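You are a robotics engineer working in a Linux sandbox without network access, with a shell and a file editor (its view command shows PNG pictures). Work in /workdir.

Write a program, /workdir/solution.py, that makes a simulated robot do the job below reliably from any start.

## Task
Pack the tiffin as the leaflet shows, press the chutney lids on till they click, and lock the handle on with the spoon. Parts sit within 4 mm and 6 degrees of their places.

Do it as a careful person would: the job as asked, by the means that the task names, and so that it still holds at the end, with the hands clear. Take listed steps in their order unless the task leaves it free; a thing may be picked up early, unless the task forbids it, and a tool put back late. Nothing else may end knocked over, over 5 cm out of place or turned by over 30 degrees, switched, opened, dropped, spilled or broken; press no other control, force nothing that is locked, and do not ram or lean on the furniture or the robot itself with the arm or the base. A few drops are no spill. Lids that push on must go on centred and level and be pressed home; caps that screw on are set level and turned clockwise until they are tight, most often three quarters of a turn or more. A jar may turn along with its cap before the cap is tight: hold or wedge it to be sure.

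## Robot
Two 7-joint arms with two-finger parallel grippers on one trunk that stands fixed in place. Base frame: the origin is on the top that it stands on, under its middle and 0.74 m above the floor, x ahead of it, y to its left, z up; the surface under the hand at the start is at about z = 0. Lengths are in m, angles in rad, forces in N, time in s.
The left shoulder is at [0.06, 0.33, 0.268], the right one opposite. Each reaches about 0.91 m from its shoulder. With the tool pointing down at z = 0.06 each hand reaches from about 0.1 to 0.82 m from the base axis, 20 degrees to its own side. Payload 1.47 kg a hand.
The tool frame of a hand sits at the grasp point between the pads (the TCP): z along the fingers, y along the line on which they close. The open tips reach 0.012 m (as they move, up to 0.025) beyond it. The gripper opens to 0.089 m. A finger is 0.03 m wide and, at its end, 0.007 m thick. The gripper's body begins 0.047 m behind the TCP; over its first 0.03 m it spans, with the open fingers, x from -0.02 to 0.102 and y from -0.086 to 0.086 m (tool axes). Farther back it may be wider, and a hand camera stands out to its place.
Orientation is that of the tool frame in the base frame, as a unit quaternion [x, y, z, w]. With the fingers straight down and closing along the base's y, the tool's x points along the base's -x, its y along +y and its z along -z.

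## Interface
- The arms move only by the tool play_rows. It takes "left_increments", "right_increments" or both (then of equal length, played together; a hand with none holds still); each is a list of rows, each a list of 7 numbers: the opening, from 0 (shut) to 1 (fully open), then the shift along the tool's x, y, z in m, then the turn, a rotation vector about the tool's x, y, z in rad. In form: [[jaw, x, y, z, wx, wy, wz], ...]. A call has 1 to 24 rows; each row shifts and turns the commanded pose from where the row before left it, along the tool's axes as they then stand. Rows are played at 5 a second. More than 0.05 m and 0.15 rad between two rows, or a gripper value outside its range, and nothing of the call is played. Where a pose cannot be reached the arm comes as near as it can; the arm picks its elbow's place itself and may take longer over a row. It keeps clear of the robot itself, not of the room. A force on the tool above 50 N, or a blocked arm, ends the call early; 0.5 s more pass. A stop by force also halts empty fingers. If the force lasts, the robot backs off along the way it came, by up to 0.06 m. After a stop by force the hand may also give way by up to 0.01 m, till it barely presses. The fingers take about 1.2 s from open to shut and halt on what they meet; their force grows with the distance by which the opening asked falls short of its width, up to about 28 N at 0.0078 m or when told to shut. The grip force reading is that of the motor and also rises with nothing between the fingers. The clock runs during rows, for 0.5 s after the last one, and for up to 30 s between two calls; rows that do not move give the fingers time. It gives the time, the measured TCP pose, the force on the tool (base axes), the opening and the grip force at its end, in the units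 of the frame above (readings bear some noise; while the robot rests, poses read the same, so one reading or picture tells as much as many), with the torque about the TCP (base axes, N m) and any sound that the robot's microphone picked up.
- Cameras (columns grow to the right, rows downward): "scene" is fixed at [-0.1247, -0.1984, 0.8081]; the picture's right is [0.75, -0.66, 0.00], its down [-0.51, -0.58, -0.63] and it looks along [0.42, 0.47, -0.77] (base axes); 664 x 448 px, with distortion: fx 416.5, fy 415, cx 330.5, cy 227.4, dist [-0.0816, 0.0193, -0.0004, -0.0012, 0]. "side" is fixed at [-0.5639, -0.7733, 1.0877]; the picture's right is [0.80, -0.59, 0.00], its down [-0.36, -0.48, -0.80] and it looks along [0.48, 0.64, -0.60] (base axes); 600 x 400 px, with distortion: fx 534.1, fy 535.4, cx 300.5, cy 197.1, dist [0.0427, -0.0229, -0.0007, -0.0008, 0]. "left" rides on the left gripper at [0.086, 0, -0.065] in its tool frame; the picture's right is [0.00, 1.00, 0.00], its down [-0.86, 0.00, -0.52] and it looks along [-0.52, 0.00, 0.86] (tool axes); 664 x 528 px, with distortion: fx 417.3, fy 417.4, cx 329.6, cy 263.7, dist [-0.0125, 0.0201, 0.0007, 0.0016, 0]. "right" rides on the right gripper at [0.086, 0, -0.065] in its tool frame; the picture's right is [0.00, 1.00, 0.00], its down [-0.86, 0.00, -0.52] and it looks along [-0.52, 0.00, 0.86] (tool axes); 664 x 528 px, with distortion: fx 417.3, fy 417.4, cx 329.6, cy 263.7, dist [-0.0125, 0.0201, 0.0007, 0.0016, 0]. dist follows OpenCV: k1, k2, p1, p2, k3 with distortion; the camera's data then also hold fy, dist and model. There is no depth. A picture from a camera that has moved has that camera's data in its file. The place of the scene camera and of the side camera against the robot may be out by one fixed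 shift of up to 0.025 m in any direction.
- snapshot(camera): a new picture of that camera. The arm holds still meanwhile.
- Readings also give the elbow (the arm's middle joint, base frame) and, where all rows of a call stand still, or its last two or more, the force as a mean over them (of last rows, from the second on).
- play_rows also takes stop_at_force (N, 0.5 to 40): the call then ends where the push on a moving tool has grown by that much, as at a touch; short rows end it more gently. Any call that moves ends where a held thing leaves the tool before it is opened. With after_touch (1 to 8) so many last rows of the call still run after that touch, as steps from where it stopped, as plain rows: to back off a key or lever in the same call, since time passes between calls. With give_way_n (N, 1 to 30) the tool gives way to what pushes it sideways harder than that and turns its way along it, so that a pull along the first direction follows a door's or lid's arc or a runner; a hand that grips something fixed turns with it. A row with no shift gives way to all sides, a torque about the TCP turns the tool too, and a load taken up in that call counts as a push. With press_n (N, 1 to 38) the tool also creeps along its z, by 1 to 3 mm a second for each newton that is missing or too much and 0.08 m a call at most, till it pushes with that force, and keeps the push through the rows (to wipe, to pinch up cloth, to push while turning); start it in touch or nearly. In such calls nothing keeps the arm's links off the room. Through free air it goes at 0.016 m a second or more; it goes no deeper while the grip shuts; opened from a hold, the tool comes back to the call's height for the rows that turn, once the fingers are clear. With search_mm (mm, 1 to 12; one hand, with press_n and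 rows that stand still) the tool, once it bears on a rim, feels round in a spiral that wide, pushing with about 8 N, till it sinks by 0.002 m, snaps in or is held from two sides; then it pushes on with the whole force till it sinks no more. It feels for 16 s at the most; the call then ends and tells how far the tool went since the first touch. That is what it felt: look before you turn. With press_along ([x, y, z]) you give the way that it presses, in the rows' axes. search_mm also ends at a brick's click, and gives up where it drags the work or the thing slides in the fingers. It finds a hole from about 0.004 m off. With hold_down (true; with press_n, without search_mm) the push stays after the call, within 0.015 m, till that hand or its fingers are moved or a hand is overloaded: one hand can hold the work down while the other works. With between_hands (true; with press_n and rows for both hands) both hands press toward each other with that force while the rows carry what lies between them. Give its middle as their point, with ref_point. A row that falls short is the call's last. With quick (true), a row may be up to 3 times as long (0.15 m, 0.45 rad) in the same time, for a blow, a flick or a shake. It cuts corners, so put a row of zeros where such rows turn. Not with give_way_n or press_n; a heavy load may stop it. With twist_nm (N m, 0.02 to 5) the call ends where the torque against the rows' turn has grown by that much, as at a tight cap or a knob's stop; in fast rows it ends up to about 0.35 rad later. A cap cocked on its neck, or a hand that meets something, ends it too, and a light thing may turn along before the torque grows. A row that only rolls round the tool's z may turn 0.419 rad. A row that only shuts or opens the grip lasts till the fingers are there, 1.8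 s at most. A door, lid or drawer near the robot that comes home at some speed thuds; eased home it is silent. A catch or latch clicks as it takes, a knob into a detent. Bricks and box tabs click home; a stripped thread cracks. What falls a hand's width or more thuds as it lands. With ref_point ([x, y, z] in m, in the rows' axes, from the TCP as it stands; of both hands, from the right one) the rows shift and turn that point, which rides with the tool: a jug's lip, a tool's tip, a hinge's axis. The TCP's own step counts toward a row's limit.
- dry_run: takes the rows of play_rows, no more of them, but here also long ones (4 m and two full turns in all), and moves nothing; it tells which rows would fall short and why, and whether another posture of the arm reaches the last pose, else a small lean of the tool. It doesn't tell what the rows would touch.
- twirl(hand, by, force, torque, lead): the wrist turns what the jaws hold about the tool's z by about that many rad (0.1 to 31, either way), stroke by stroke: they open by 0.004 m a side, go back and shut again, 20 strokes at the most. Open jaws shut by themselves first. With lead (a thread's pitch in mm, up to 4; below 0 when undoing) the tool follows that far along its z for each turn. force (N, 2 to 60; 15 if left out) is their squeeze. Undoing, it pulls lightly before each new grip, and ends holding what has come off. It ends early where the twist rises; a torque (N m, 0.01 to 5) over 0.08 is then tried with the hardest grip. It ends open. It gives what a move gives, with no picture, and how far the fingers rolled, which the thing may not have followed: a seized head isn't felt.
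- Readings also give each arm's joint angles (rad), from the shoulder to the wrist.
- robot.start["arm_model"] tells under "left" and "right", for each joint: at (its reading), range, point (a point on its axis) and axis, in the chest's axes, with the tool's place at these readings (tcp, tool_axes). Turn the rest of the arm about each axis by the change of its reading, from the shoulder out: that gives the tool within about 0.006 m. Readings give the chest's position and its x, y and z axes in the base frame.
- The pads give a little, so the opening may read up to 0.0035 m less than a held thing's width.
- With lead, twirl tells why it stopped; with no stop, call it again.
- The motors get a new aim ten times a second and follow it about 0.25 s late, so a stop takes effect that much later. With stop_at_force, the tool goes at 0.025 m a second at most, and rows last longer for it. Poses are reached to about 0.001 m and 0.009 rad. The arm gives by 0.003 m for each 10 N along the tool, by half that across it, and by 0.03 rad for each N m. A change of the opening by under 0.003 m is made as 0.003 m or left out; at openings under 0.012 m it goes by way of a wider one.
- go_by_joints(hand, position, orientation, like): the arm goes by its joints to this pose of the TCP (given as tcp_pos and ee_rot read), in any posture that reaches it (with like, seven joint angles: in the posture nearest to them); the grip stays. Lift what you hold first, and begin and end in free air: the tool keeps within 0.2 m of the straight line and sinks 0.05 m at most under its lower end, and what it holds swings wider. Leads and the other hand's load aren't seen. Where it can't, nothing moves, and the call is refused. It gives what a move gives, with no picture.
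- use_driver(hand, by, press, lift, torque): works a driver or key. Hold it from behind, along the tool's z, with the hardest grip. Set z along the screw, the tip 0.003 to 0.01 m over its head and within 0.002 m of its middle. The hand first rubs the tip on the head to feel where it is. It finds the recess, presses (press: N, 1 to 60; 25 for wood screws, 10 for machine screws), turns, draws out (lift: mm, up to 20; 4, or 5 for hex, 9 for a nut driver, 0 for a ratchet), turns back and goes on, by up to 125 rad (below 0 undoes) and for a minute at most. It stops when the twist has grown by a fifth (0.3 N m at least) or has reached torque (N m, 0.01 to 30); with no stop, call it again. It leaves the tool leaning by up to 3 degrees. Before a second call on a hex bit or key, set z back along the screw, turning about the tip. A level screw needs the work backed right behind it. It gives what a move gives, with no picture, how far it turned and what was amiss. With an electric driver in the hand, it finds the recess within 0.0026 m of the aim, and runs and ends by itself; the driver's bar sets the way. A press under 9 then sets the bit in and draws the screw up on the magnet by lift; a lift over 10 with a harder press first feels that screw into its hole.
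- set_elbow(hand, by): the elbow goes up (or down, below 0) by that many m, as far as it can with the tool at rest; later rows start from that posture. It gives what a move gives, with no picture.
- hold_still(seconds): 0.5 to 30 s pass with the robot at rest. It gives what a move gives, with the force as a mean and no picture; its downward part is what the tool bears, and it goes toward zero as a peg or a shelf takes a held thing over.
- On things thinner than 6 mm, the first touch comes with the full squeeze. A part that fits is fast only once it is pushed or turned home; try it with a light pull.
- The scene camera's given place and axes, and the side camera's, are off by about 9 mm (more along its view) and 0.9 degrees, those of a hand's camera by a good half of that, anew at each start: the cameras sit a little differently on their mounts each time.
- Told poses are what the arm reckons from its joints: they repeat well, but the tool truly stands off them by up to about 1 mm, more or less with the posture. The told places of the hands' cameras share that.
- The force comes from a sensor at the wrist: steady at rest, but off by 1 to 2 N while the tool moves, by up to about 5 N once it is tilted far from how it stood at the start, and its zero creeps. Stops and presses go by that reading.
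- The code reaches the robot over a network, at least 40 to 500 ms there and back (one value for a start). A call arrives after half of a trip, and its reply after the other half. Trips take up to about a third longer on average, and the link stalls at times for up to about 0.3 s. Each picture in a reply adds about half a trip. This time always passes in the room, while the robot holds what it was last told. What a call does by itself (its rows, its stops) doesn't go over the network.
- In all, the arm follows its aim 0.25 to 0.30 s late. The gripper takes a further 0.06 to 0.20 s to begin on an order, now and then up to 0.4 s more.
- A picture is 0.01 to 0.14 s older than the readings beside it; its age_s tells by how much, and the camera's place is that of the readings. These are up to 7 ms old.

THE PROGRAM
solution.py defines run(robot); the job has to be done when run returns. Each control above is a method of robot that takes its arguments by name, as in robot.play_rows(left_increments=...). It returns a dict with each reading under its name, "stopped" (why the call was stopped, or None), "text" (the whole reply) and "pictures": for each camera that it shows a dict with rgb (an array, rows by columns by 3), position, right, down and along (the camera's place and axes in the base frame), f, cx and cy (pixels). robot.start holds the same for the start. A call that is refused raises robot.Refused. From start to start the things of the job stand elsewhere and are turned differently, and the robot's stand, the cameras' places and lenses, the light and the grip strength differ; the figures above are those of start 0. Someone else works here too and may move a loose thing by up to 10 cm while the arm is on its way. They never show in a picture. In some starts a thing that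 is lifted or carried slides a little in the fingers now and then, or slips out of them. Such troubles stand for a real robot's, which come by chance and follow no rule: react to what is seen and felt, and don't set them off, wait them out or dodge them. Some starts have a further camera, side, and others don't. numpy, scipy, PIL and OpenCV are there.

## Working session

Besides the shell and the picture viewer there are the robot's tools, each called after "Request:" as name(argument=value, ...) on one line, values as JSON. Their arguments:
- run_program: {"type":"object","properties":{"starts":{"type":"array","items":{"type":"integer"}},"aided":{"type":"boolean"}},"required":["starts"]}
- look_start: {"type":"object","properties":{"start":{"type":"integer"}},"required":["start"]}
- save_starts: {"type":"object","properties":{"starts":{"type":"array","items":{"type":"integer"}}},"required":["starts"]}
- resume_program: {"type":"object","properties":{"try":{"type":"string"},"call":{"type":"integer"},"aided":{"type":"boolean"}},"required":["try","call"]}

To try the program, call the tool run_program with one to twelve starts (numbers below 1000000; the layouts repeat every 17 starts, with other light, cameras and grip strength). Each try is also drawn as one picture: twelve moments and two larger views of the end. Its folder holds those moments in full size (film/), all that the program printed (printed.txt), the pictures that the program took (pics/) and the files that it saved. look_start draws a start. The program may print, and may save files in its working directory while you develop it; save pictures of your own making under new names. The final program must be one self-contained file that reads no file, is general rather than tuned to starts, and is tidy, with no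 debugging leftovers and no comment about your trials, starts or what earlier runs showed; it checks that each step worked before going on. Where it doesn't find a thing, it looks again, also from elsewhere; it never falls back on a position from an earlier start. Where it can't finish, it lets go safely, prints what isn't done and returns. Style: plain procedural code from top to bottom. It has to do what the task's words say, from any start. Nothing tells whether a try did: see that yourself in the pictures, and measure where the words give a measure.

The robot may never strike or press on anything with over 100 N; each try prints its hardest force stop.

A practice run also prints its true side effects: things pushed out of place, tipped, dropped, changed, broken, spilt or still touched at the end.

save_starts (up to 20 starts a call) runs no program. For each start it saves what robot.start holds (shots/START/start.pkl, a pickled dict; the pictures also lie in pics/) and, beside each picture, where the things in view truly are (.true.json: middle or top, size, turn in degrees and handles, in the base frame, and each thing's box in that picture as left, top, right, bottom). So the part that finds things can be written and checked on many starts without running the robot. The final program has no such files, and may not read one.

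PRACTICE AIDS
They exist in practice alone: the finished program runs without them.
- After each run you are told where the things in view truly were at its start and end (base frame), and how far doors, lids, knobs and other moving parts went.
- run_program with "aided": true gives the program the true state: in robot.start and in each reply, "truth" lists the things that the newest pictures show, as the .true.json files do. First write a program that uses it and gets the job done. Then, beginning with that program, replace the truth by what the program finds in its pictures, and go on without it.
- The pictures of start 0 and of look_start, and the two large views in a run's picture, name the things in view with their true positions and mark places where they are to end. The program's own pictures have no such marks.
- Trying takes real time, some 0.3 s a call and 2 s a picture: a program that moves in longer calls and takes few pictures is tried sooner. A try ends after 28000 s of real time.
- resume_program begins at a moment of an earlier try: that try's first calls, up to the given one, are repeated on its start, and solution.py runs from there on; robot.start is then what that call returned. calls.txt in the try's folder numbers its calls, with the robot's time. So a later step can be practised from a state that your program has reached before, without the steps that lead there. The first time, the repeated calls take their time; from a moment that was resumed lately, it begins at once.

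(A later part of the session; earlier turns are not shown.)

```bash
cd /workdir; cat src/m9_act.py
```

```text
# ---------------------------------------------------------------- keeping track of the parts

def hulls_of(kind, pose):
    return [moved(pose, np.vstack([ring(radius, 0), ring(radius, top)]) + (x, y, 0))
            for x, y, radius, top in SHAPES[kind]["plan"]]


def past_the_stack(part, pictures):
    """The pictures without what the stack's wall and uprights hide of a part."""
    carrier, top = state["parts"]["carrier"], top_vessel()
    uprights = [] if part is carrier else [moved(carrier["pose"], upright * MM) for upright in UPRIGHTS]
    walls = [] if top is carrier or top is part else [(top["pose"], top["form"]["top"] - MM)]
    return [dict(masked(picture, uprights), walls=walls) for picture in pictures]


def locate(part, pictures, shift, rise=0.0, least=0.35):
    """A standing part's pose, or None if the pictures do not show it near its known place."""
    form, views = part["form"], past_the_stack(part, pictures)
    edged = [by_colour(view) for view in views] if part["packed"] and part["kind"] in FOOD else views
    pose = fit(form, part["pose"], edged, level_spread(form, shift, rise))
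    score = edge_score(form, pose, edged)
    if part["tint"] != "steel" or not part["packed"]:
        score *= min(1, 2.5 * tint_score(form, part["tint"], pose, views))
    note("track", part["name"], round(score, 2), "moved", (untwist(inverse(part["pose"]) @ pose) * 1000).round(1), "true", off_truth(part, pose), state["tag"])  #DBG
    return pose if score > least else None


def track(part, pictures, shift, rise=0.0):
    """Brings a standing part's pose up to date; False if it is not there."""
    pose = locate(part, pictures, shift, rise)
    if pose is not None:
        relocate(part, pose)
    return pose is not None


def look_at(hand, spot, distance, headings):
    """A picture of a spot from near each of some headings."""
    pictures = []
    for wanted in headings:
        near = wanted + np.array([0, 25, -25, 50, -50, 75, -75]) * DEG
        pictures += look_from(hand, [eye_on(spot, distance + more, heading, pitch)
                                     for more, pitch in ((0, 0), (0.05, 0), (0.05, 0.25), (0.05, -0.3)) for heading in near])
    return pictures


def seek_on_seats(part, pictures):
    """Sees whether a lost part has fallen onto its seat; food may also have fallen onto the free seat of its like."""
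    for twin in known_parts():
        if not twin["packed"] and (twin is part or twin["kind"] == part["kind"] in FOOD):
            shift = (1.5 if part["tint"] == "steel" else 4.5) * MM
            pose = locate(dict(part, pose=seat_of(twin), packed=True), pictures, shift, least=0.53)
            if pose is not None:
                part["place"], twin["place"] = twin["place"], part["place"]
                part.update(pose=pose, packed=True, lost=False, tries=0)
                return


def inspect_stack(hand):
    """Measures the carrier and what lies open in it from two sides, and searches for whatever is missing."""
    carrier = state["parts"]["carrier"]
    take_over(hand)
    for _ in range(3):
        state["tag"] = "inspect"  #DBG
        sides = yaw_of(carrier["pose"]) + np.array([90, -90]) * DEG
        sides = sorted(sides, key=lambda side: np.cos(side - yaw_of(tool_now(hand))))
        pictures = look_at(hand, moved(carrier["pose"], (0, 0, 0.07)), 0.255, sides)
        for part in known_parts():
            if part["lost"]:
                seek_on_seats(part, pictures)
        top = top_vessel()
        if track(carrier, pictures, 1.5 * MM, 0.7 * MM) and (top is carrier or track(top, pictures, 1.5 * MM, 0.7 * MM)):
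            break
        find_again(top, hand)
    else:
        return False
    state["measured by"] = hand
    lidded = [part["host"] for part in open_parts()]
    for part in open_parts():
        if part["name"] in lidded:
            continue
        shift, rise = (1.5 if part["tint"] == "steel" else 3) * MM, 0.7 * MM * (part["host"] != top["name"])
        if not (track(part, pictures, shift, rise) or track(part, pictures, 7 * MM)):
            part.update(packed=False, lost=True)
        elif part["kind"] == "lid":
            state["parts"][part["host"]]["pose"] = part["pose"] @ inverse(part["place"])
    return all(find_again(part, hand) for part in known_parts() if part["lost"])


def find_again(part, hand):
    """Looks for a part that is not where it was: round its last place first, then all over the table."""
    last, room, carrier, top = part["pose"], state["room"], state["parts"]["carrier"], top_vessel()
    state["tag"] = "search"  #DBG
    for phase in range(3):
        if phase:
            pictures = [picture for side in (OTHER[hand], hand) for picture in survey(side, 2 * phase)]
            box = (0.0, room["front"], room["left"] - 1.15, room["left"])
        else:
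            pictures = look_at(hand, last[:3, 3], 0.36, yaw_of(tool_now(hand)) + np.array([180, 60, -60]) * DEG)
            box = box_round(last, 0.14)
        levels = [(box, last[2, 3])] if part is top else [(box, floor) for floor in {0, RESTS_AT.get(part["kind"], 0)}]
        if part["tint"] != "steel":
            levels.append((box_round(top["pose"], 0.04), top["pose"][2, 3] + 6 * MM))
        others = [other for other in known_parts((part["name"],))
                  if not other["packed"] and (part["tint"] == "steel" or other["kind"] != "spoon")]
        others += open_parts() * (part is not top)
        views = pictures if part is top else past_the_stack(part, pictures)
        sightings = [sighting for level in levels for sighting in detect(part["kind"], part["tint"], views, *level, 6)]
        for score, pose in sorted(sightings, key=lambda sighting: -sighting[0]):
            note("search", part["name"], phase, round(score, 2), pose[:3, 3], off_truth(part, pose), level=int(score < 0.45))  #DBG
            if score > 0.45 and not overlaps(part["kind"], pose, others):
                if part is top:
                    pose = pose @ at(yaw=np.pi * (pose[:3, 0] @ last[:3, 0] < 0))
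                    part, pose = carrier, pose @ inverse(last) @ carrier["pose"]
                relocate(part, pose)
                part["lost"] = False
                claim_room()
                return True
    return False


# ---------------------------------------------------------------- picking up and setting down

def take_over(hand):
    state["at work"] = hand
    return park(OTHER[hand])


def reach(hand, joints):
    """Travels to a posture with an empty hand; one that cannot be reached is left out of later plans."""
    arrived = travel(hand, joints)
    if not arrived:
        state["refused"].append((hand, joints))
    return arrived


def within_reach(hand, tools):
    """Whether the robot would let the tool glide from where it is through some poses."""
    poses = [state["aim"][hand]] + tools
    rows = [[state["jaw"][hand] / FULL_OPEN, *untwist(inverse(a) @ b)] for a, b in zip(poses, poses[1:])]
    possible = "fall short" not in call("dry_run", **{hand + "_increments": rows})["text"]
    if not possible:
        state["refused"].append((hand, joints_now(hand)))
    return possible


def rehearse(part, plan):
    """Goes a plan's way backward with the empty hand, so that it meets with no refusal once it holds the part."""
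    hand, seat = plan["hand"], target_of(part, plan)
    route = find_route(hand, plan["over_part"], plan["over_seat"], plan["laden"], surroundings(hand, (part["name"],)),
                       part["kind"] != "spoon")
    if not route:
        note("no laden route", part["name"], level=0)  #DBG
        state["refused"] += [(hand, plan["over_part"]), (hand, plan["over_seat"])]
        return False
    plan["route"] = [plan["over_part"]] + route
    set_jaw(hand, plan["wide"])
    return (reach(hand, plan["over_seat"])
            and within_reach(hand, [pose @ plan["tool"] for pose in way_in(part, plan["tool"], seat, plan["spot"] is None)])
            and all(reach(hand, joints) for joints in plan["route"][-2::-1])
            and within_reach(hand, [part["pose"] @ plan["pick_turn"] @ plan["tool"]]))


def target_of(part, plan):
    return (landing_of(part) if plan["spot"] is None else plan["spot"]) @ plan["seat_turn"]


def rise_to(hand, height):
    aim = state["aim"][hand]
    return glide(hand, raised(aim, max(height - aim[2, 3], 3 * MM)))


def height_of(hand, joints):
    return joint_frames(hand, joints)[7][2, 3]


def withdraw(hand, opening, joints):
    """Opens the fingers and lifts the tool to the height that it has in a posture."""
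    set_jaw(hand, opening)
    rise_to(hand, height_of(hand, joints))


def squeeze(part, plan):
    """Shuts the fingers, on food no further than it takes to bear; False if they are not on the part then."""
    hand, soft = plan["hand"], part["kind"] in FOOD
    for notch in np.arange(5) + min(part["misses"], 2) if soft else [0]:
        set_jaw(hand, plan["loose"])
        set_jaw(hand, plan["tight"] - 0.8 * MM * notch, MM * soft)
        note("grip", state["jaw"][hand], opening_now(hand), state["now"][hand + "_grasp_force"], force_now(hand))  #DBG
        held_open = part["kind"] == "roll" or opening_now(hand) - state["jaw"][hand] > 0.5 * MM
        if held_open and state["now"][hand + "_grasp_force"] > (1 if part["kind"] == "roll" else 2.8):
            return abs(opening_now(hand) - plan["width"]) < 3 * MM
    return False


def pick_up(part, plan):
    """Looks at the part under the hand and shuts the fingers on it; False if that fails."""
    hand = plan["hand"]
    set_jaw(hand, plan["wide"])
    glide(hand, raised(part["pose"] @ plan["tool"], 0.056))
    state["tag"] = "pick " + part["name"]  #DBG
    pose = locate(part, [take_picture(hand)], (1 if part["packed"] else 4) * MM)
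    if pose is None:
        part["lost"] = not part["packed"]
        return False
    if not part["packed"]:
        part["pose"] = pose
    low, lead = part["pose"] @ plan["tool"], shortfall(hand)
    if glide(hand, raised(low, 0.035)) and not glide(hand, at(*(lead + shortfall(hand)) * 0.4) @ low, 2.5 * MM, 4):
        glide(hand, raised(tool_now(hand), 1.5 * MM))
    high = (tool_now(hand) - low)[2, 3]
    note("pick miss", ((tool_now(hand) - low)[:3, 3] * 1000).round(1))  #DBG
    plan["gripped"] = inverse(raised(plan["tool"], high))
    if high < 3.5 * MM and squeeze(part, plan):
        return True
    state["refused"].append((hand, plan["over_part"]))
    return False


def steady(laddu, plan):
    """Picks a laddu up, having let it go just over its plate a few times first.

    So it rolls onto its steady side there and not in the tin, and it shows to which side it settles when let go.
    """
    hand = plan["hand"]
    laddu["pose"] = raised(laddu["pose"], min(RESTS_AT["laddu"] - laddu["pose"][2, 3], 0))
    for releases in range(7):
        before = laddu["pose"]
        if releases:
            glide(hand, raised(state["aim"][hand], drop_of(laddu, plan["tool"])))
        if not pick_up(laddu, plan):
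            return False
        if releases >= 3 and apart(before, laddu["pose"]) < 4.3 * MM:
            plan["seat_turn"] = plan["seat_turn"] @ at(y=-0.85 * (inverse(before) @ laddu["pose"])[1, 3])
            break
    return True


def held_form(part, hand):
    """A part's shape in the fingers, which squash a roll."""
    form = part["form"]
    return dict(form, bodies=[form["bodies"][0] * (1, opening_now(hand) / 0.028, 1)]) if part["kind"] == "roll" else form


def fit_held(form, picture, held, play):
    """The score and the pose in the tool frame with which a picture shows a held part, within some play of a pose."""
    tool = picture["tool"]
    pose = fit(form, tool @ held, [picture], np.multiply(play, [MM] * 3 + [DEG] * 3), tool @ PINCH)
    return edge_score(form, pose, [picture]), inverse(tool) @ pose


def fit_gripped(part, plan, picture):
    play = PLAY_IN_GRIP.get(part["kind"], PLAY_IN_GRIP["tin"])
    return fit_held(held_form(part, plan["hand"]), picture, plan["gripped"], play)


def take_stock(part, plan):
    """Notes how a part looks in the fingers when it has just been lifted."""
    picture = take_picture(plan["hand"])
    plan["seen"], plan["form"] = fit_gripped(part, plan, picture)[1], held_form(part, plan["hand"])
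    if part["kind"] in VESSELS + ("handle",):
        plan["form"] = as_seen(plan["form"], picture["tool"] @ plan["seen"], picture)


def measure_hold(part, plan):
    """Finds out how a part sits in the fingers. Gives the picture past the part, or None if they have lost it."""
    hand, form, before = plan["hand"], plan["form"], plan["seen"]
    state["tag"] = "hold " + part["name"]  #DBG
    picture, by_sight = take_picture(hand), part["kind"] in ("spoon", "pot", "lid")
    score, seen = fit_gripped(part, plan, picture) if by_sight else (fit_held(form, picture, before, [0.15] * 6)[0], before)
    slid_score, slid = fit_held(form, picture, before, SLIDE_IN_GRIP)
    slide = untwist(inverse(PINCH) @ slid @ inverse(seen) @ PINCH)
    note("hold", part["name"], round(score, 2), round(slid_score, 2), "off grip", (untwist(inverse(plan["gripped"]) @ seen) * 1000).round(1), "slid", (slide * 1000).round(1), "true", off_truth(part, picture["tool"] @ plan["gripped"]), opening_now(hand))  #DBG
    if max(score, slid_score) < 0.33 or abs(opening_now(hand) - plan["width"]) > 3.3 * MM:
        return None
    if slid_score > score + 0.1 and max(np.linalg.norm(slide[:3]) / MM, np.linalg.norm(slide[3:]) / DEG * 1.4) > 1.6:
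        seen = slid
    plan["seen"], plan["held"] = seen, seen if by_sight else seen @ inverse(before) @ plan["held"]
    return masked(picture, hulls_of(part["kind"], picture["tool"] @ seen))


def take_aim(part, plan):
    """Measures the held part and its seat in one picture; False if either is not there."""
    picture, host = measure_hold(part, plan), state["parts"][part["host"]]
    if picture is None or plan["spot"] is not None:
        return picture is not None
    return locate(host, [picture], MM) is not None if host["kind"] == "carrier" else track(host, [picture], 0.7 * MM)


def tool_over_seat(part, plan, height):
    """The tool pose that holds a part that far over its seat."""
    return raised(target_of(part, plan), height) @ inverse(plan["held"])


def deliver(part, plan):
    """Lifts a gripped part, carries it along the plan's route and seats it; False if it is lost or stopped on the way."""
    hand = plan["hand"]
    state["slipped at"], part["packed"], plan["held"] = None, False, plan["gripped"]
    glide(hand, raised(state["aim"][hand], 6 * MM))
    take_stock(part, plan)
    rise_to(hand, height_of(hand, plan["over_part"]))
    if not all(travel(hand, joints, part["name"], plan["laden"]) for joints in plan["route"][1:]):
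        return False
    if part["kind"] == "spoon" and plan["spot"] is None:
        return thread_spoon(part, plan)
    for _ in range(2):
        if lower(part, plan):
            return True
        rise_to(hand, height_of(hand, plan["over_seat"]))
    return False


def put_back(part, plan):
    """Returns a part that could not be seated to where it was taken from, or else sets it down where the hand is."""
    hand, slipped_at = plan["hand"], state["slipped at"]
    if opening_now(hand) > plan["width"] - 3.3 * MM:
        low = raised(part["pose"], 0.01 if part["kind"] in FOOD else -3 * MM) @ inverse(plan["held"])
        if not (travel(hand, plan["over_part"], part["name"], plan["laden"]) and glide(hand, raised(low, 0.04), stop=4)):
            low = raised(state["aim"][hand], (low - state["aim"][hand])[2, 3])
        glide(hand, low, MM, 2)
    if slipped_at is not None:
        part["pose"] = at(*(slipped_at @ plan["held"])[:2, 3])
    part["lost"] = True
    withdraw(hand, plan["loose"], plan["over_part"])


def set_down(part, plan):
    """Feels a held part down onto its seat; where it catches on the way, it is tried again a little to each side."""
    hand, final, steel, lead = plan["hand"], plan["spot"] is None, part["tint"] == "steel", np.zeros(3)
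    for aside in HOPS:
        drop = drop_of(part, inverse(plan["held"])) * final
        low = at(*aside) @ tool_over_seat(part, plan, drop)
        start = (state["aim"][hand] - low)[2, 3]
        stages = [start - 3 * MM, *np.arange(start - 6 * MM, 0.02, -0.019)] if steel else []
        for height in [height for height in stages + [0.016, 0.013, 0.010] if height < start - 2 * MM]:
            if not glide(hand, at(*lead) @ raised(low, height), (0.8 if steel else 3) * MM, 2.2):
                break
            # The arm stops a little beside its aim, so the aim is made to lead by as much.
            lead += 0.6 * (raised(low, height) - tool_now(hand))[:3, 3]
        else:
            glide(hand, at(*lead) @ raised(low, 0 if drop else -3.5 * MM), (1.2 if drop else 0.6) * MM, 2)
        short = (tool_now(hand) - low)[2, 3]
        note("lowered", part["name"], (aside * 1000).round(1), round(short * 1000, 1), "at", ((tool_now(hand) - low)[:2, 3] * 1000).round(1), "lead", (lead * 1000).round(1), force_now(hand), state["now"][hand + "_torque"])  #DBG
        if steel and measure_hold(part, plan) is None:
            break
        # A tin that hangs on an upright may turn in the fingers instead of stopping them.
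        tilt = tilt_of(tool_now(hand) @ plan["held"])
        if short < (9 if not final else 2.8 if steel else 4.5) * MM and tilt < 4 * DEG:
            return True
        glide(hand, raised(state["aim"][hand], 0.011 + 0.07 * tilt), 2 * MM)
    return False


def lower(part, plan):
    """Lowers a held part onto its seat; False if it is lost or stopped on the way."""
    hand = plan["hand"]
    height = (state["aim"][hand] - tool_over_seat(part, plan, 0))[2, 3]
    for height in [height] + [0.047] * bool(part["tint"] != "steel" and height > 0.06):
        if not (glide(hand, tool_over_seat(part, plan, height)) and take_aim(part, plan)
                and glide(hand, tool_over_seat(part, plan, height))):
            return False
    return set_down(part, plan)


def shift_over(part, hand):
    """Takes a gripped part the last few millimetres to its seat. A laddu tends to roll, so every other time it is lifted."""
    start, lifted = tool_now(hand), part["kind"] == "laddu" and part["tries"] % 2 == 1
    lift = (2.2 if lifted else 0.5) * MM
    goal = at(*offset_of(part), lift) @ start
    if lifted:
        glide(hand, raised(start, lift), 0.7 * MM, 2.5)
    if glide(hand, goal, 0.7 * MM, 2.5):
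        glide(hand, at(*shortfall(hand)[:2] * 0.7, 0.5 * MM - lift) @ goal, 0.7 * MM, 2.5)


def move_part(part, plan):
    """Carries a plan out. What is packed already is only shifted, except for a lid that would not click."""
    hand = plan["hand"]
    part["pose"] = part["pose"] @ plan["pick_turn"]
    if not (steady if part["kind"] == "laddu" and not part["packed"] else pick_up)(part, plan):
        withdraw(hand, plan["wide"], plan["over_part"])
        return
    if part["packed"] and part["kind"] != "lid":
        shift_over(part, hand)
    elif deliver(part, plan):
        part["tries"] = 0
    else:
        state["tag"] = "failed"; take_picture(plan["hand"]); note("FAILED", part["name"], off_truth(part, seat_of(part)), level=0)  #DBG
        put_back(part, plan)
        part["misses"] += 1
        return
    withdraw(hand, plan["loose"], plan["over_seat"])
    part.update(pose=target_of(part, dict(plan, seat_turn=at())), packed=plan["spot"] is None)
    state["refused"] = state["refused"][-4:]


def clicked():
    return any("snap" in sound or "click" in sound for sound in state["heard"])


def press_lid(lid, hand):
    """Presses on the lid that the shut fingers touch, harder step by step, until it clicks."""
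    aim, here, free, give = state["aim"][hand], tool_now(hand), force_now(hand), np.zeros(2)
    for _ in range(18):
        drift, push = (tool_now(hand) - here)[:3, 3], force_now(hand) - free
        note("press", push, (drift * 1000).round(1), (untwist(inverse(here) @ tool_now(hand))[3:] / DEG).round(1))  #DBG
        if clicked() or push[2] > 39 or drift[2] < -5 * MM:
            break
        # The loaded arm bends sideways as well; the aim leads against that, so that the pot is not dragged.
        error = drift[:2] - 0.15 * MM * push[:2]
        give += 0.4 * error
        if not urge(hand, (*(-give - 0.7 * error), -2.3 * MM)):
            break
    urge(hand, (raised(aim, 3 * MM) - state["aim"][hand])[:3, 3], 8)
    if clicked():
        lid.update(fast=True, tries=0)


def drag(part, hand, way):
    """Bears lightly on the part that the shut fingers touch, and draws it along a level way."""
    goal, free = tool_now(hand)[:2, 3] + way, force_now(hand)
    for _ in range(6):
        if (force_now(hand) - free)[2] < 1.3:
            urge(hand, (0, 0, -0.8 * MM))
            note("bear", force_now(hand) - free)  #DBG
    for _ in range(4):
        rest = 0.7 * (goal - tool_now(hand)[:2, 3])
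        if not urge(hand, (*rest, 0), 3 + int(np.linalg.norm(rest) / (2 * MM)), stop_at_force=4 if part["kind"] in FOOD else 14):
            return
        note("drag", ((goal - tool_now(hand)[:2, 3]) * 1000).round(1), force_now(hand))  #DBG
    urge(hand, (*-shortfall(hand)[:2], 0), 2)


def push_roll(roll, hand):
    """Pushes a roll in to its goal with the back of the finger that stands between it and the tin's wall."""
    start, goal = state["aim"][hand], goal_of(roll)
    for _ in range(2):
        beside = moved(inverse(goal), tool_now(hand)[:3, 3])[1]
        way = np.sign(beside) * (26.4 * MM + opening_now(hand) / 2) - beside
        note("push", round(way * 1000, 1), force_now(hand))  #DBG
        if way * beside > 0 or not glide(hand, at(*way * goal[:3, 1]) @ state["aim"][hand], 0.7 * MM, 2):
            break
    glide(hand, start, 2 * MM)


def touch(part, plan):
    """Carries out a plan to press, push or drag a part; False if the hand does not get there."""
    hand, low = plan["hand"], plan["low"]
    set_jaw(hand, plan["wide"])
    if not (reach(hand, plan["over_part"]) and within_reach(hand, [low])):
        return False
    if glide(hand, raised(low, 0.016), 3 * MM, 4):
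        low = at(*shortfall(hand)) @ low
        if plan["deed"] == "push":
            if glide(hand, low, 1.5 * MM, 2.5):
                push_roll(part, hand)
        elif not (glide(hand, raised(low, 4 * MM), 0.7 * MM, 2.5) and glide(hand, raised(low, -5 * MM), 0.4 * MM, 2)):
            if plan["deed"] == "press":
                press_lid(part, hand)
            else:
                drag(part, hand, plan["way"])
                part.update(pose=at(*plan["way"]) @ part["pose"], lost=not part["packed"])
    rise_to(hand, height_of(hand, plan["over_part"]))
    return True


def is_seated(part):
    """Whether a part is packed and needs no setting right; the more often that was tried, the more is let pass."""
    if not (part["packed"] and part["fast"]):
        return False
    lidded = part["name"] in [other["host"] for other in open_parts()]
    movable = part["kind"] in FOOD + ("pot", "lid", "spoon") and not lidded
    return not movable or np.linalg.norm(offset_of(part)) < (1.8 + 0.25 * part["tries"]) * MM


def try_to_seat(part):
    """Makes one attempt at getting a part to its place; False if there is no way left to try."""
    for _ in range(20):
        plan = choose_plan(part)
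        note("plan", part["name"], round(plan["cost"], 1), plan.get("hand"), plan.get("over_part"), plan.get("over_seat"), plan.get("spot") is not None)  #DBG
        if plan["cost"] == np.inf:
            break
        if state["measured by"] != plan["hand"] and plan["spot"] is None:
            if not inspect_stack(plan["hand"]):
                break
        elif "low" in plan:
            if take_over(plan["hand"]) and touch(part, plan):
                return True
        elif take_over(plan["hand"]) and rehearse(part, plan):
            state["heard"] = []
            move_part(part, plan)
            return True
    return False


def thread_spoon(part, plan):
    """Slides the held spoon through both uprights; where its tip butts, it is tried a little higher or lower."""
    def tool_at(out, up=1.5 * MM):
        return seat_of(part) @ at(out, 0, up) @ inverse(plan["held"])

    hand = plan["hand"]
    for out in (SPOON_RUN, SPOON_RUN - 4 * MM):
        if not (glide(hand, tool_at(out, 12 * MM), stop=3) and take_aim(part, plan)):
            return False
    for face in (0.0645, -0.0615):
        out, measured = face + 0.094 - part["place"][0, 3], plan["held"]
        for droop, swerve in [(0.3, 0), (1.8, 0), (-1.2, 0), (3.3, 0), (-2.7, 0), (4.8, 0), (6.3, 0), (2, 3), (2, -3)]:
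            plan["held"] = measured @ BOWL @ twist(np.array([0, 0, 0, 0, -droop, swerve]) / 167) @ inverse(BOWL)
            glide(hand, tool_at(out + 3 * MM), 4 * MM, 4)
            through = glide(hand, tool_at(out - 9 * MM), 0.8 * MM, 1.5)
            note("poke", face, droop, swerve, through, force_now(hand), off_truth(part, tool_now(hand) @ plan["held"]))  #DBG
            if through:
                break
            glide(hand, at(*seat_of(part)[:3, 0] * 6 * MM) @ state["aim"][hand])
        else:
            glide(hand, tool_at(SPOON_RUN + 4 * MM))
            return False
    glide(hand, tool_at(0, 0.5 * MM), MM, 2)
    return True


def pack(part):
    """Takes a part to its place and sees to it that it, and all else that lies open in the carrier, sits right."""
    state["refused"] = []
    for _ in range(30):
        amiss = next((other for other in [part] + open_parts() if not is_seated(other)), None)
        if amiss is None:
            return True
        amiss["tries"] += 1
        if try_to_seat(amiss):
            if amiss["misses"] > 7 or not inspect_stack(state["at work"]):
                break
        elif amiss["packed"] and amiss["fast"]:
            amiss["tries"] = np.inf
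            note("no way", amiss["name"], level=-1)  #DBG
        else:
            break
        note(amiss["name"], state["at work"][0], "seen", (-seat_of(amiss)[:2, :2].T @ offset_of(amiss) * 1000).round(1), "true", true_in_carrier(amiss), level=0)  #DBG
    return False


def settle():
    """Gives the laddus time to roll on before the cover hides them, and sets them right if they do."""
    for _ in range(4):
        last = open_parts()[-1]
        for _ in range(3):
            call("hold_still", seconds=30)
        if not inspect_stack(state["at work"]):
            return False
        if all(map(is_seated, open_parts())):
            break
        if not pack(last):
            return False
    return True


def choose_spoon_side():
    """Turns the carrier's frame so that the spoon goes in from the end that is easier to reach."""
    parts = state["parts"]
    carrier, spoon, costs = parts["carrier"], parts["spoon"], []
    state["parts"] = {"carrier": carrier, "spoon": spoon}
    for _ in range(2):
        carrier["pose"] = carrier["pose"] @ at(yaw=np.pi)
        cost = make_plan(spoon, seat_of(spoon))["cost"]
        costs.append((cost if cost < np.inf else 10 + plan_relay(spoon)["cost"], carrier["pose"]))
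    carrier["pose"] = min(costs, key=lambda pair: pair[0])[1]
    state["parts"] = parts


def find_everything():
    """Measures the room, the cameras' mounts and all the parts; False if one stays missing."""
    pictures, used = look_round_the_room(), 0
    for phase in range(4):
        for hand in HANDS:
            pictures += survey(hand, phase)
            calibrate(hand, pictures)
        if find_parts(pictures[used:]):
            bare = measure_room(pictures)["bare"]
            state["room"].update(bare=bare, free=np.float32(ndimage.distance_transform_edt(bare) * ROOM_STEP))
            claim_room()
            return True
        used = len(pictures)
    return False


def run(robot):
    state.clear()
    state.update({"robot": robot, "now": dict(robot.start), "refused": [], "at work": "right", "measured by": None,
                  "mount": dict.fromkeys(HANDS, np.zeros(6)), "balance": dict.fromkeys(HANDS, np.ones(3)),
                  "bias": dict.fromkeys(HANDS, np.zeros(2)),
                  "jaw": dict.fromkeys(HANDS, FULL_OPEN), "heard": [], "chance": np.random.default_rng(0)})
    state["aim"] = {hand: tool_now(hand) for hand in HANDS}
    state["parts"] = {name: {"name": name, "kind": kind, "tint": tint, "form": SHAPES[kind], "host": host,
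                             "place": at(*np.multiply(place, MM)), "pose": None, "packed": kind == "carrier",
                             "fast": kind != "lid", "lost": False, "tries": 0, "misses": 0}
                      for name, kind, tint, host, place in LEAFLET}
    waiting = list(state["parts"].values())[1:]
    if find_everything():
        choose_spoon_side()
        while waiting and (waiting[0]["kind"] != "cover" or settle()) and pack(waiting[0]):
            waiting.pop(0)
    else:
        print("Not found:", ", ".join(name for name, part in state["parts"].items() if part["pose"] is None))
    for hand in (state["at work"], OTHER[state["at work"]]):
        park(hand)
    waiting += [part for part in known_parts() if part["packed"] and np.linalg.norm(offset_of(part)) > TOLERANCE]
    print("Not in place: " + ", ".join(part["name"] for part in waiting) if waiting else "The tiffin is packed and locked.")
```

```bash
cd /workdir; ls runs | tail -12; grep -n "FAILED" runs/057_start60/log.txt | head; grep -n " seen " runs/057_start64/log.txt | cut -c1-160 | tail -40
```

```text
055_start22
055_start3
056_start57
056_start58
056_start59
056_start60
056_start61
056_start62
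057_start60
057_start61
057_start63
057_start64
398:[703.9] ! FAILED middle tin [ -0.5   0.3 -44.5] y-0.6 t0/0
502:[898.5] ! FAILED middle tin [ -0.1  -0.1 -44.5] y-0.2 t0/0
180:[322.6] ! lower tin r seen [0.6 1. ] true [0.2 1.  0. ] y0.0 t0/0
223:[408.2] ! first roll r seen [-0.5  2.5] true [0.3 2.2 0. ] y0.0 t0/0
243:[454.8] ! first roll r seen [-0.4  0.8] true [0.  0.2 0. ] y0.0 t0/0
289:[531.5] ! second roll r seen [ 1.1 -2. ] true [ 1.8 -1.5  0. ] y-1.0 t0/0
311:[575.1] ! second roll r seen [1.  0.5] true [1.1 0.6 0. ] y-1.0 t0/0
357:[648.0] ! middle tin l seen [  24.9 -291.8] true [  0.2   1.  -44. ] y0.0 t0/0
421:[761.1] ! middle tin l seen [0.1 0.5] true [ 0.1  1.  -0. ] y0.0 t0/0
466:[839.8] ! red pot l seen [-0.8 -0.8] true [-1.1 -0.1  0. ] y0.0 t0/0
533:[940.5] ! green pot r seen [ 0.6 -1.1] true [1.1 0.1 0. ] y0.0 t0/0
580:[1018.9] ! red lid r seen [-0.6 -1.2] true [-1.2 -1.1  0. ] y0.0 t0/0
615:[1068.2] ! red lid r seen [-0.2  0.3] true [-0.9  0.9  0. ] y0.0 t0/0
664:[1151.4] ! green lid r seen [ 0.3 -2.1] true [-0.1 -0.8  1. ] y0.0 t0/0
697:[1198.3] ! green lid r seen [ 1.6 -0.3] true [ 1.1  0.1 -0. ] y0.0 t0/0
757:[1311.2] ! upper tin l seen [ 0.5 -0.5] true [0. 0. 0.] y0.0 t0/0
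825:[1431.8] ! first laddu l seen [-0.7  0.2] true [-0.7  0.3 -1.5] y0.0 t35/0
895:[1556.8] ! second laddu l seen [-0.2  0.9] true [-0.2  0.9 -1.5] y0.0 t35/0
965:[1690.7] ! third laddu l seen [1.7 0.1] true [ 0.9  0.2 -1.5] y0.0 t35/0
1036:[1813.5] ! fourth laddu l seen [-1.6  1.8] true [-1.6  2.  -1.5] y0.0 t35/0
1069:[1863.0] ! fourth laddu l seen [-3.7  1.7] true [-3.7  1.3 -1.5] y0.0 t35/0
1099:[1908.7] ! fourth laddu l seen [-3.   3.8] true [-3.4  3.2 -1.5] y0.0 t39/0
1152:[1977.2] ! fourth laddu r seen [-2.6 -3.2] true [-2.4 -4.  -1.5] y0.0 t35/0
1185:[2016.3] ! fourth laddu r seen [-1.5 -1.8] true [-1.3 -3.1 -1.5] y0.0 t35/0
1220:[2061.0] ! third laddu r seen [ 3. -0.] true [ 2.7 -1.1 -1.5] y0.0 t35/0
1254:[2102.2] ! third laddu r seen [-1.1 -0.9] true [-0.5 -2.7 -1.5] y0.0 t39/0
1331:[2310.3] ! cover l seen [ 0.5 -0.9] true [-0.1 -1.  -0. ] y0.0 t0/0
1374:[2381.8] ! handle l seen [ 0.5 -0. ] true [ 0.   0.  -0.5] y0.0 t0/0
1434:[2475.2] ! spoon l seen [ 1.1 -0.3] true [ 0.3 -1.2  0.4] y0.0 t0/0
```

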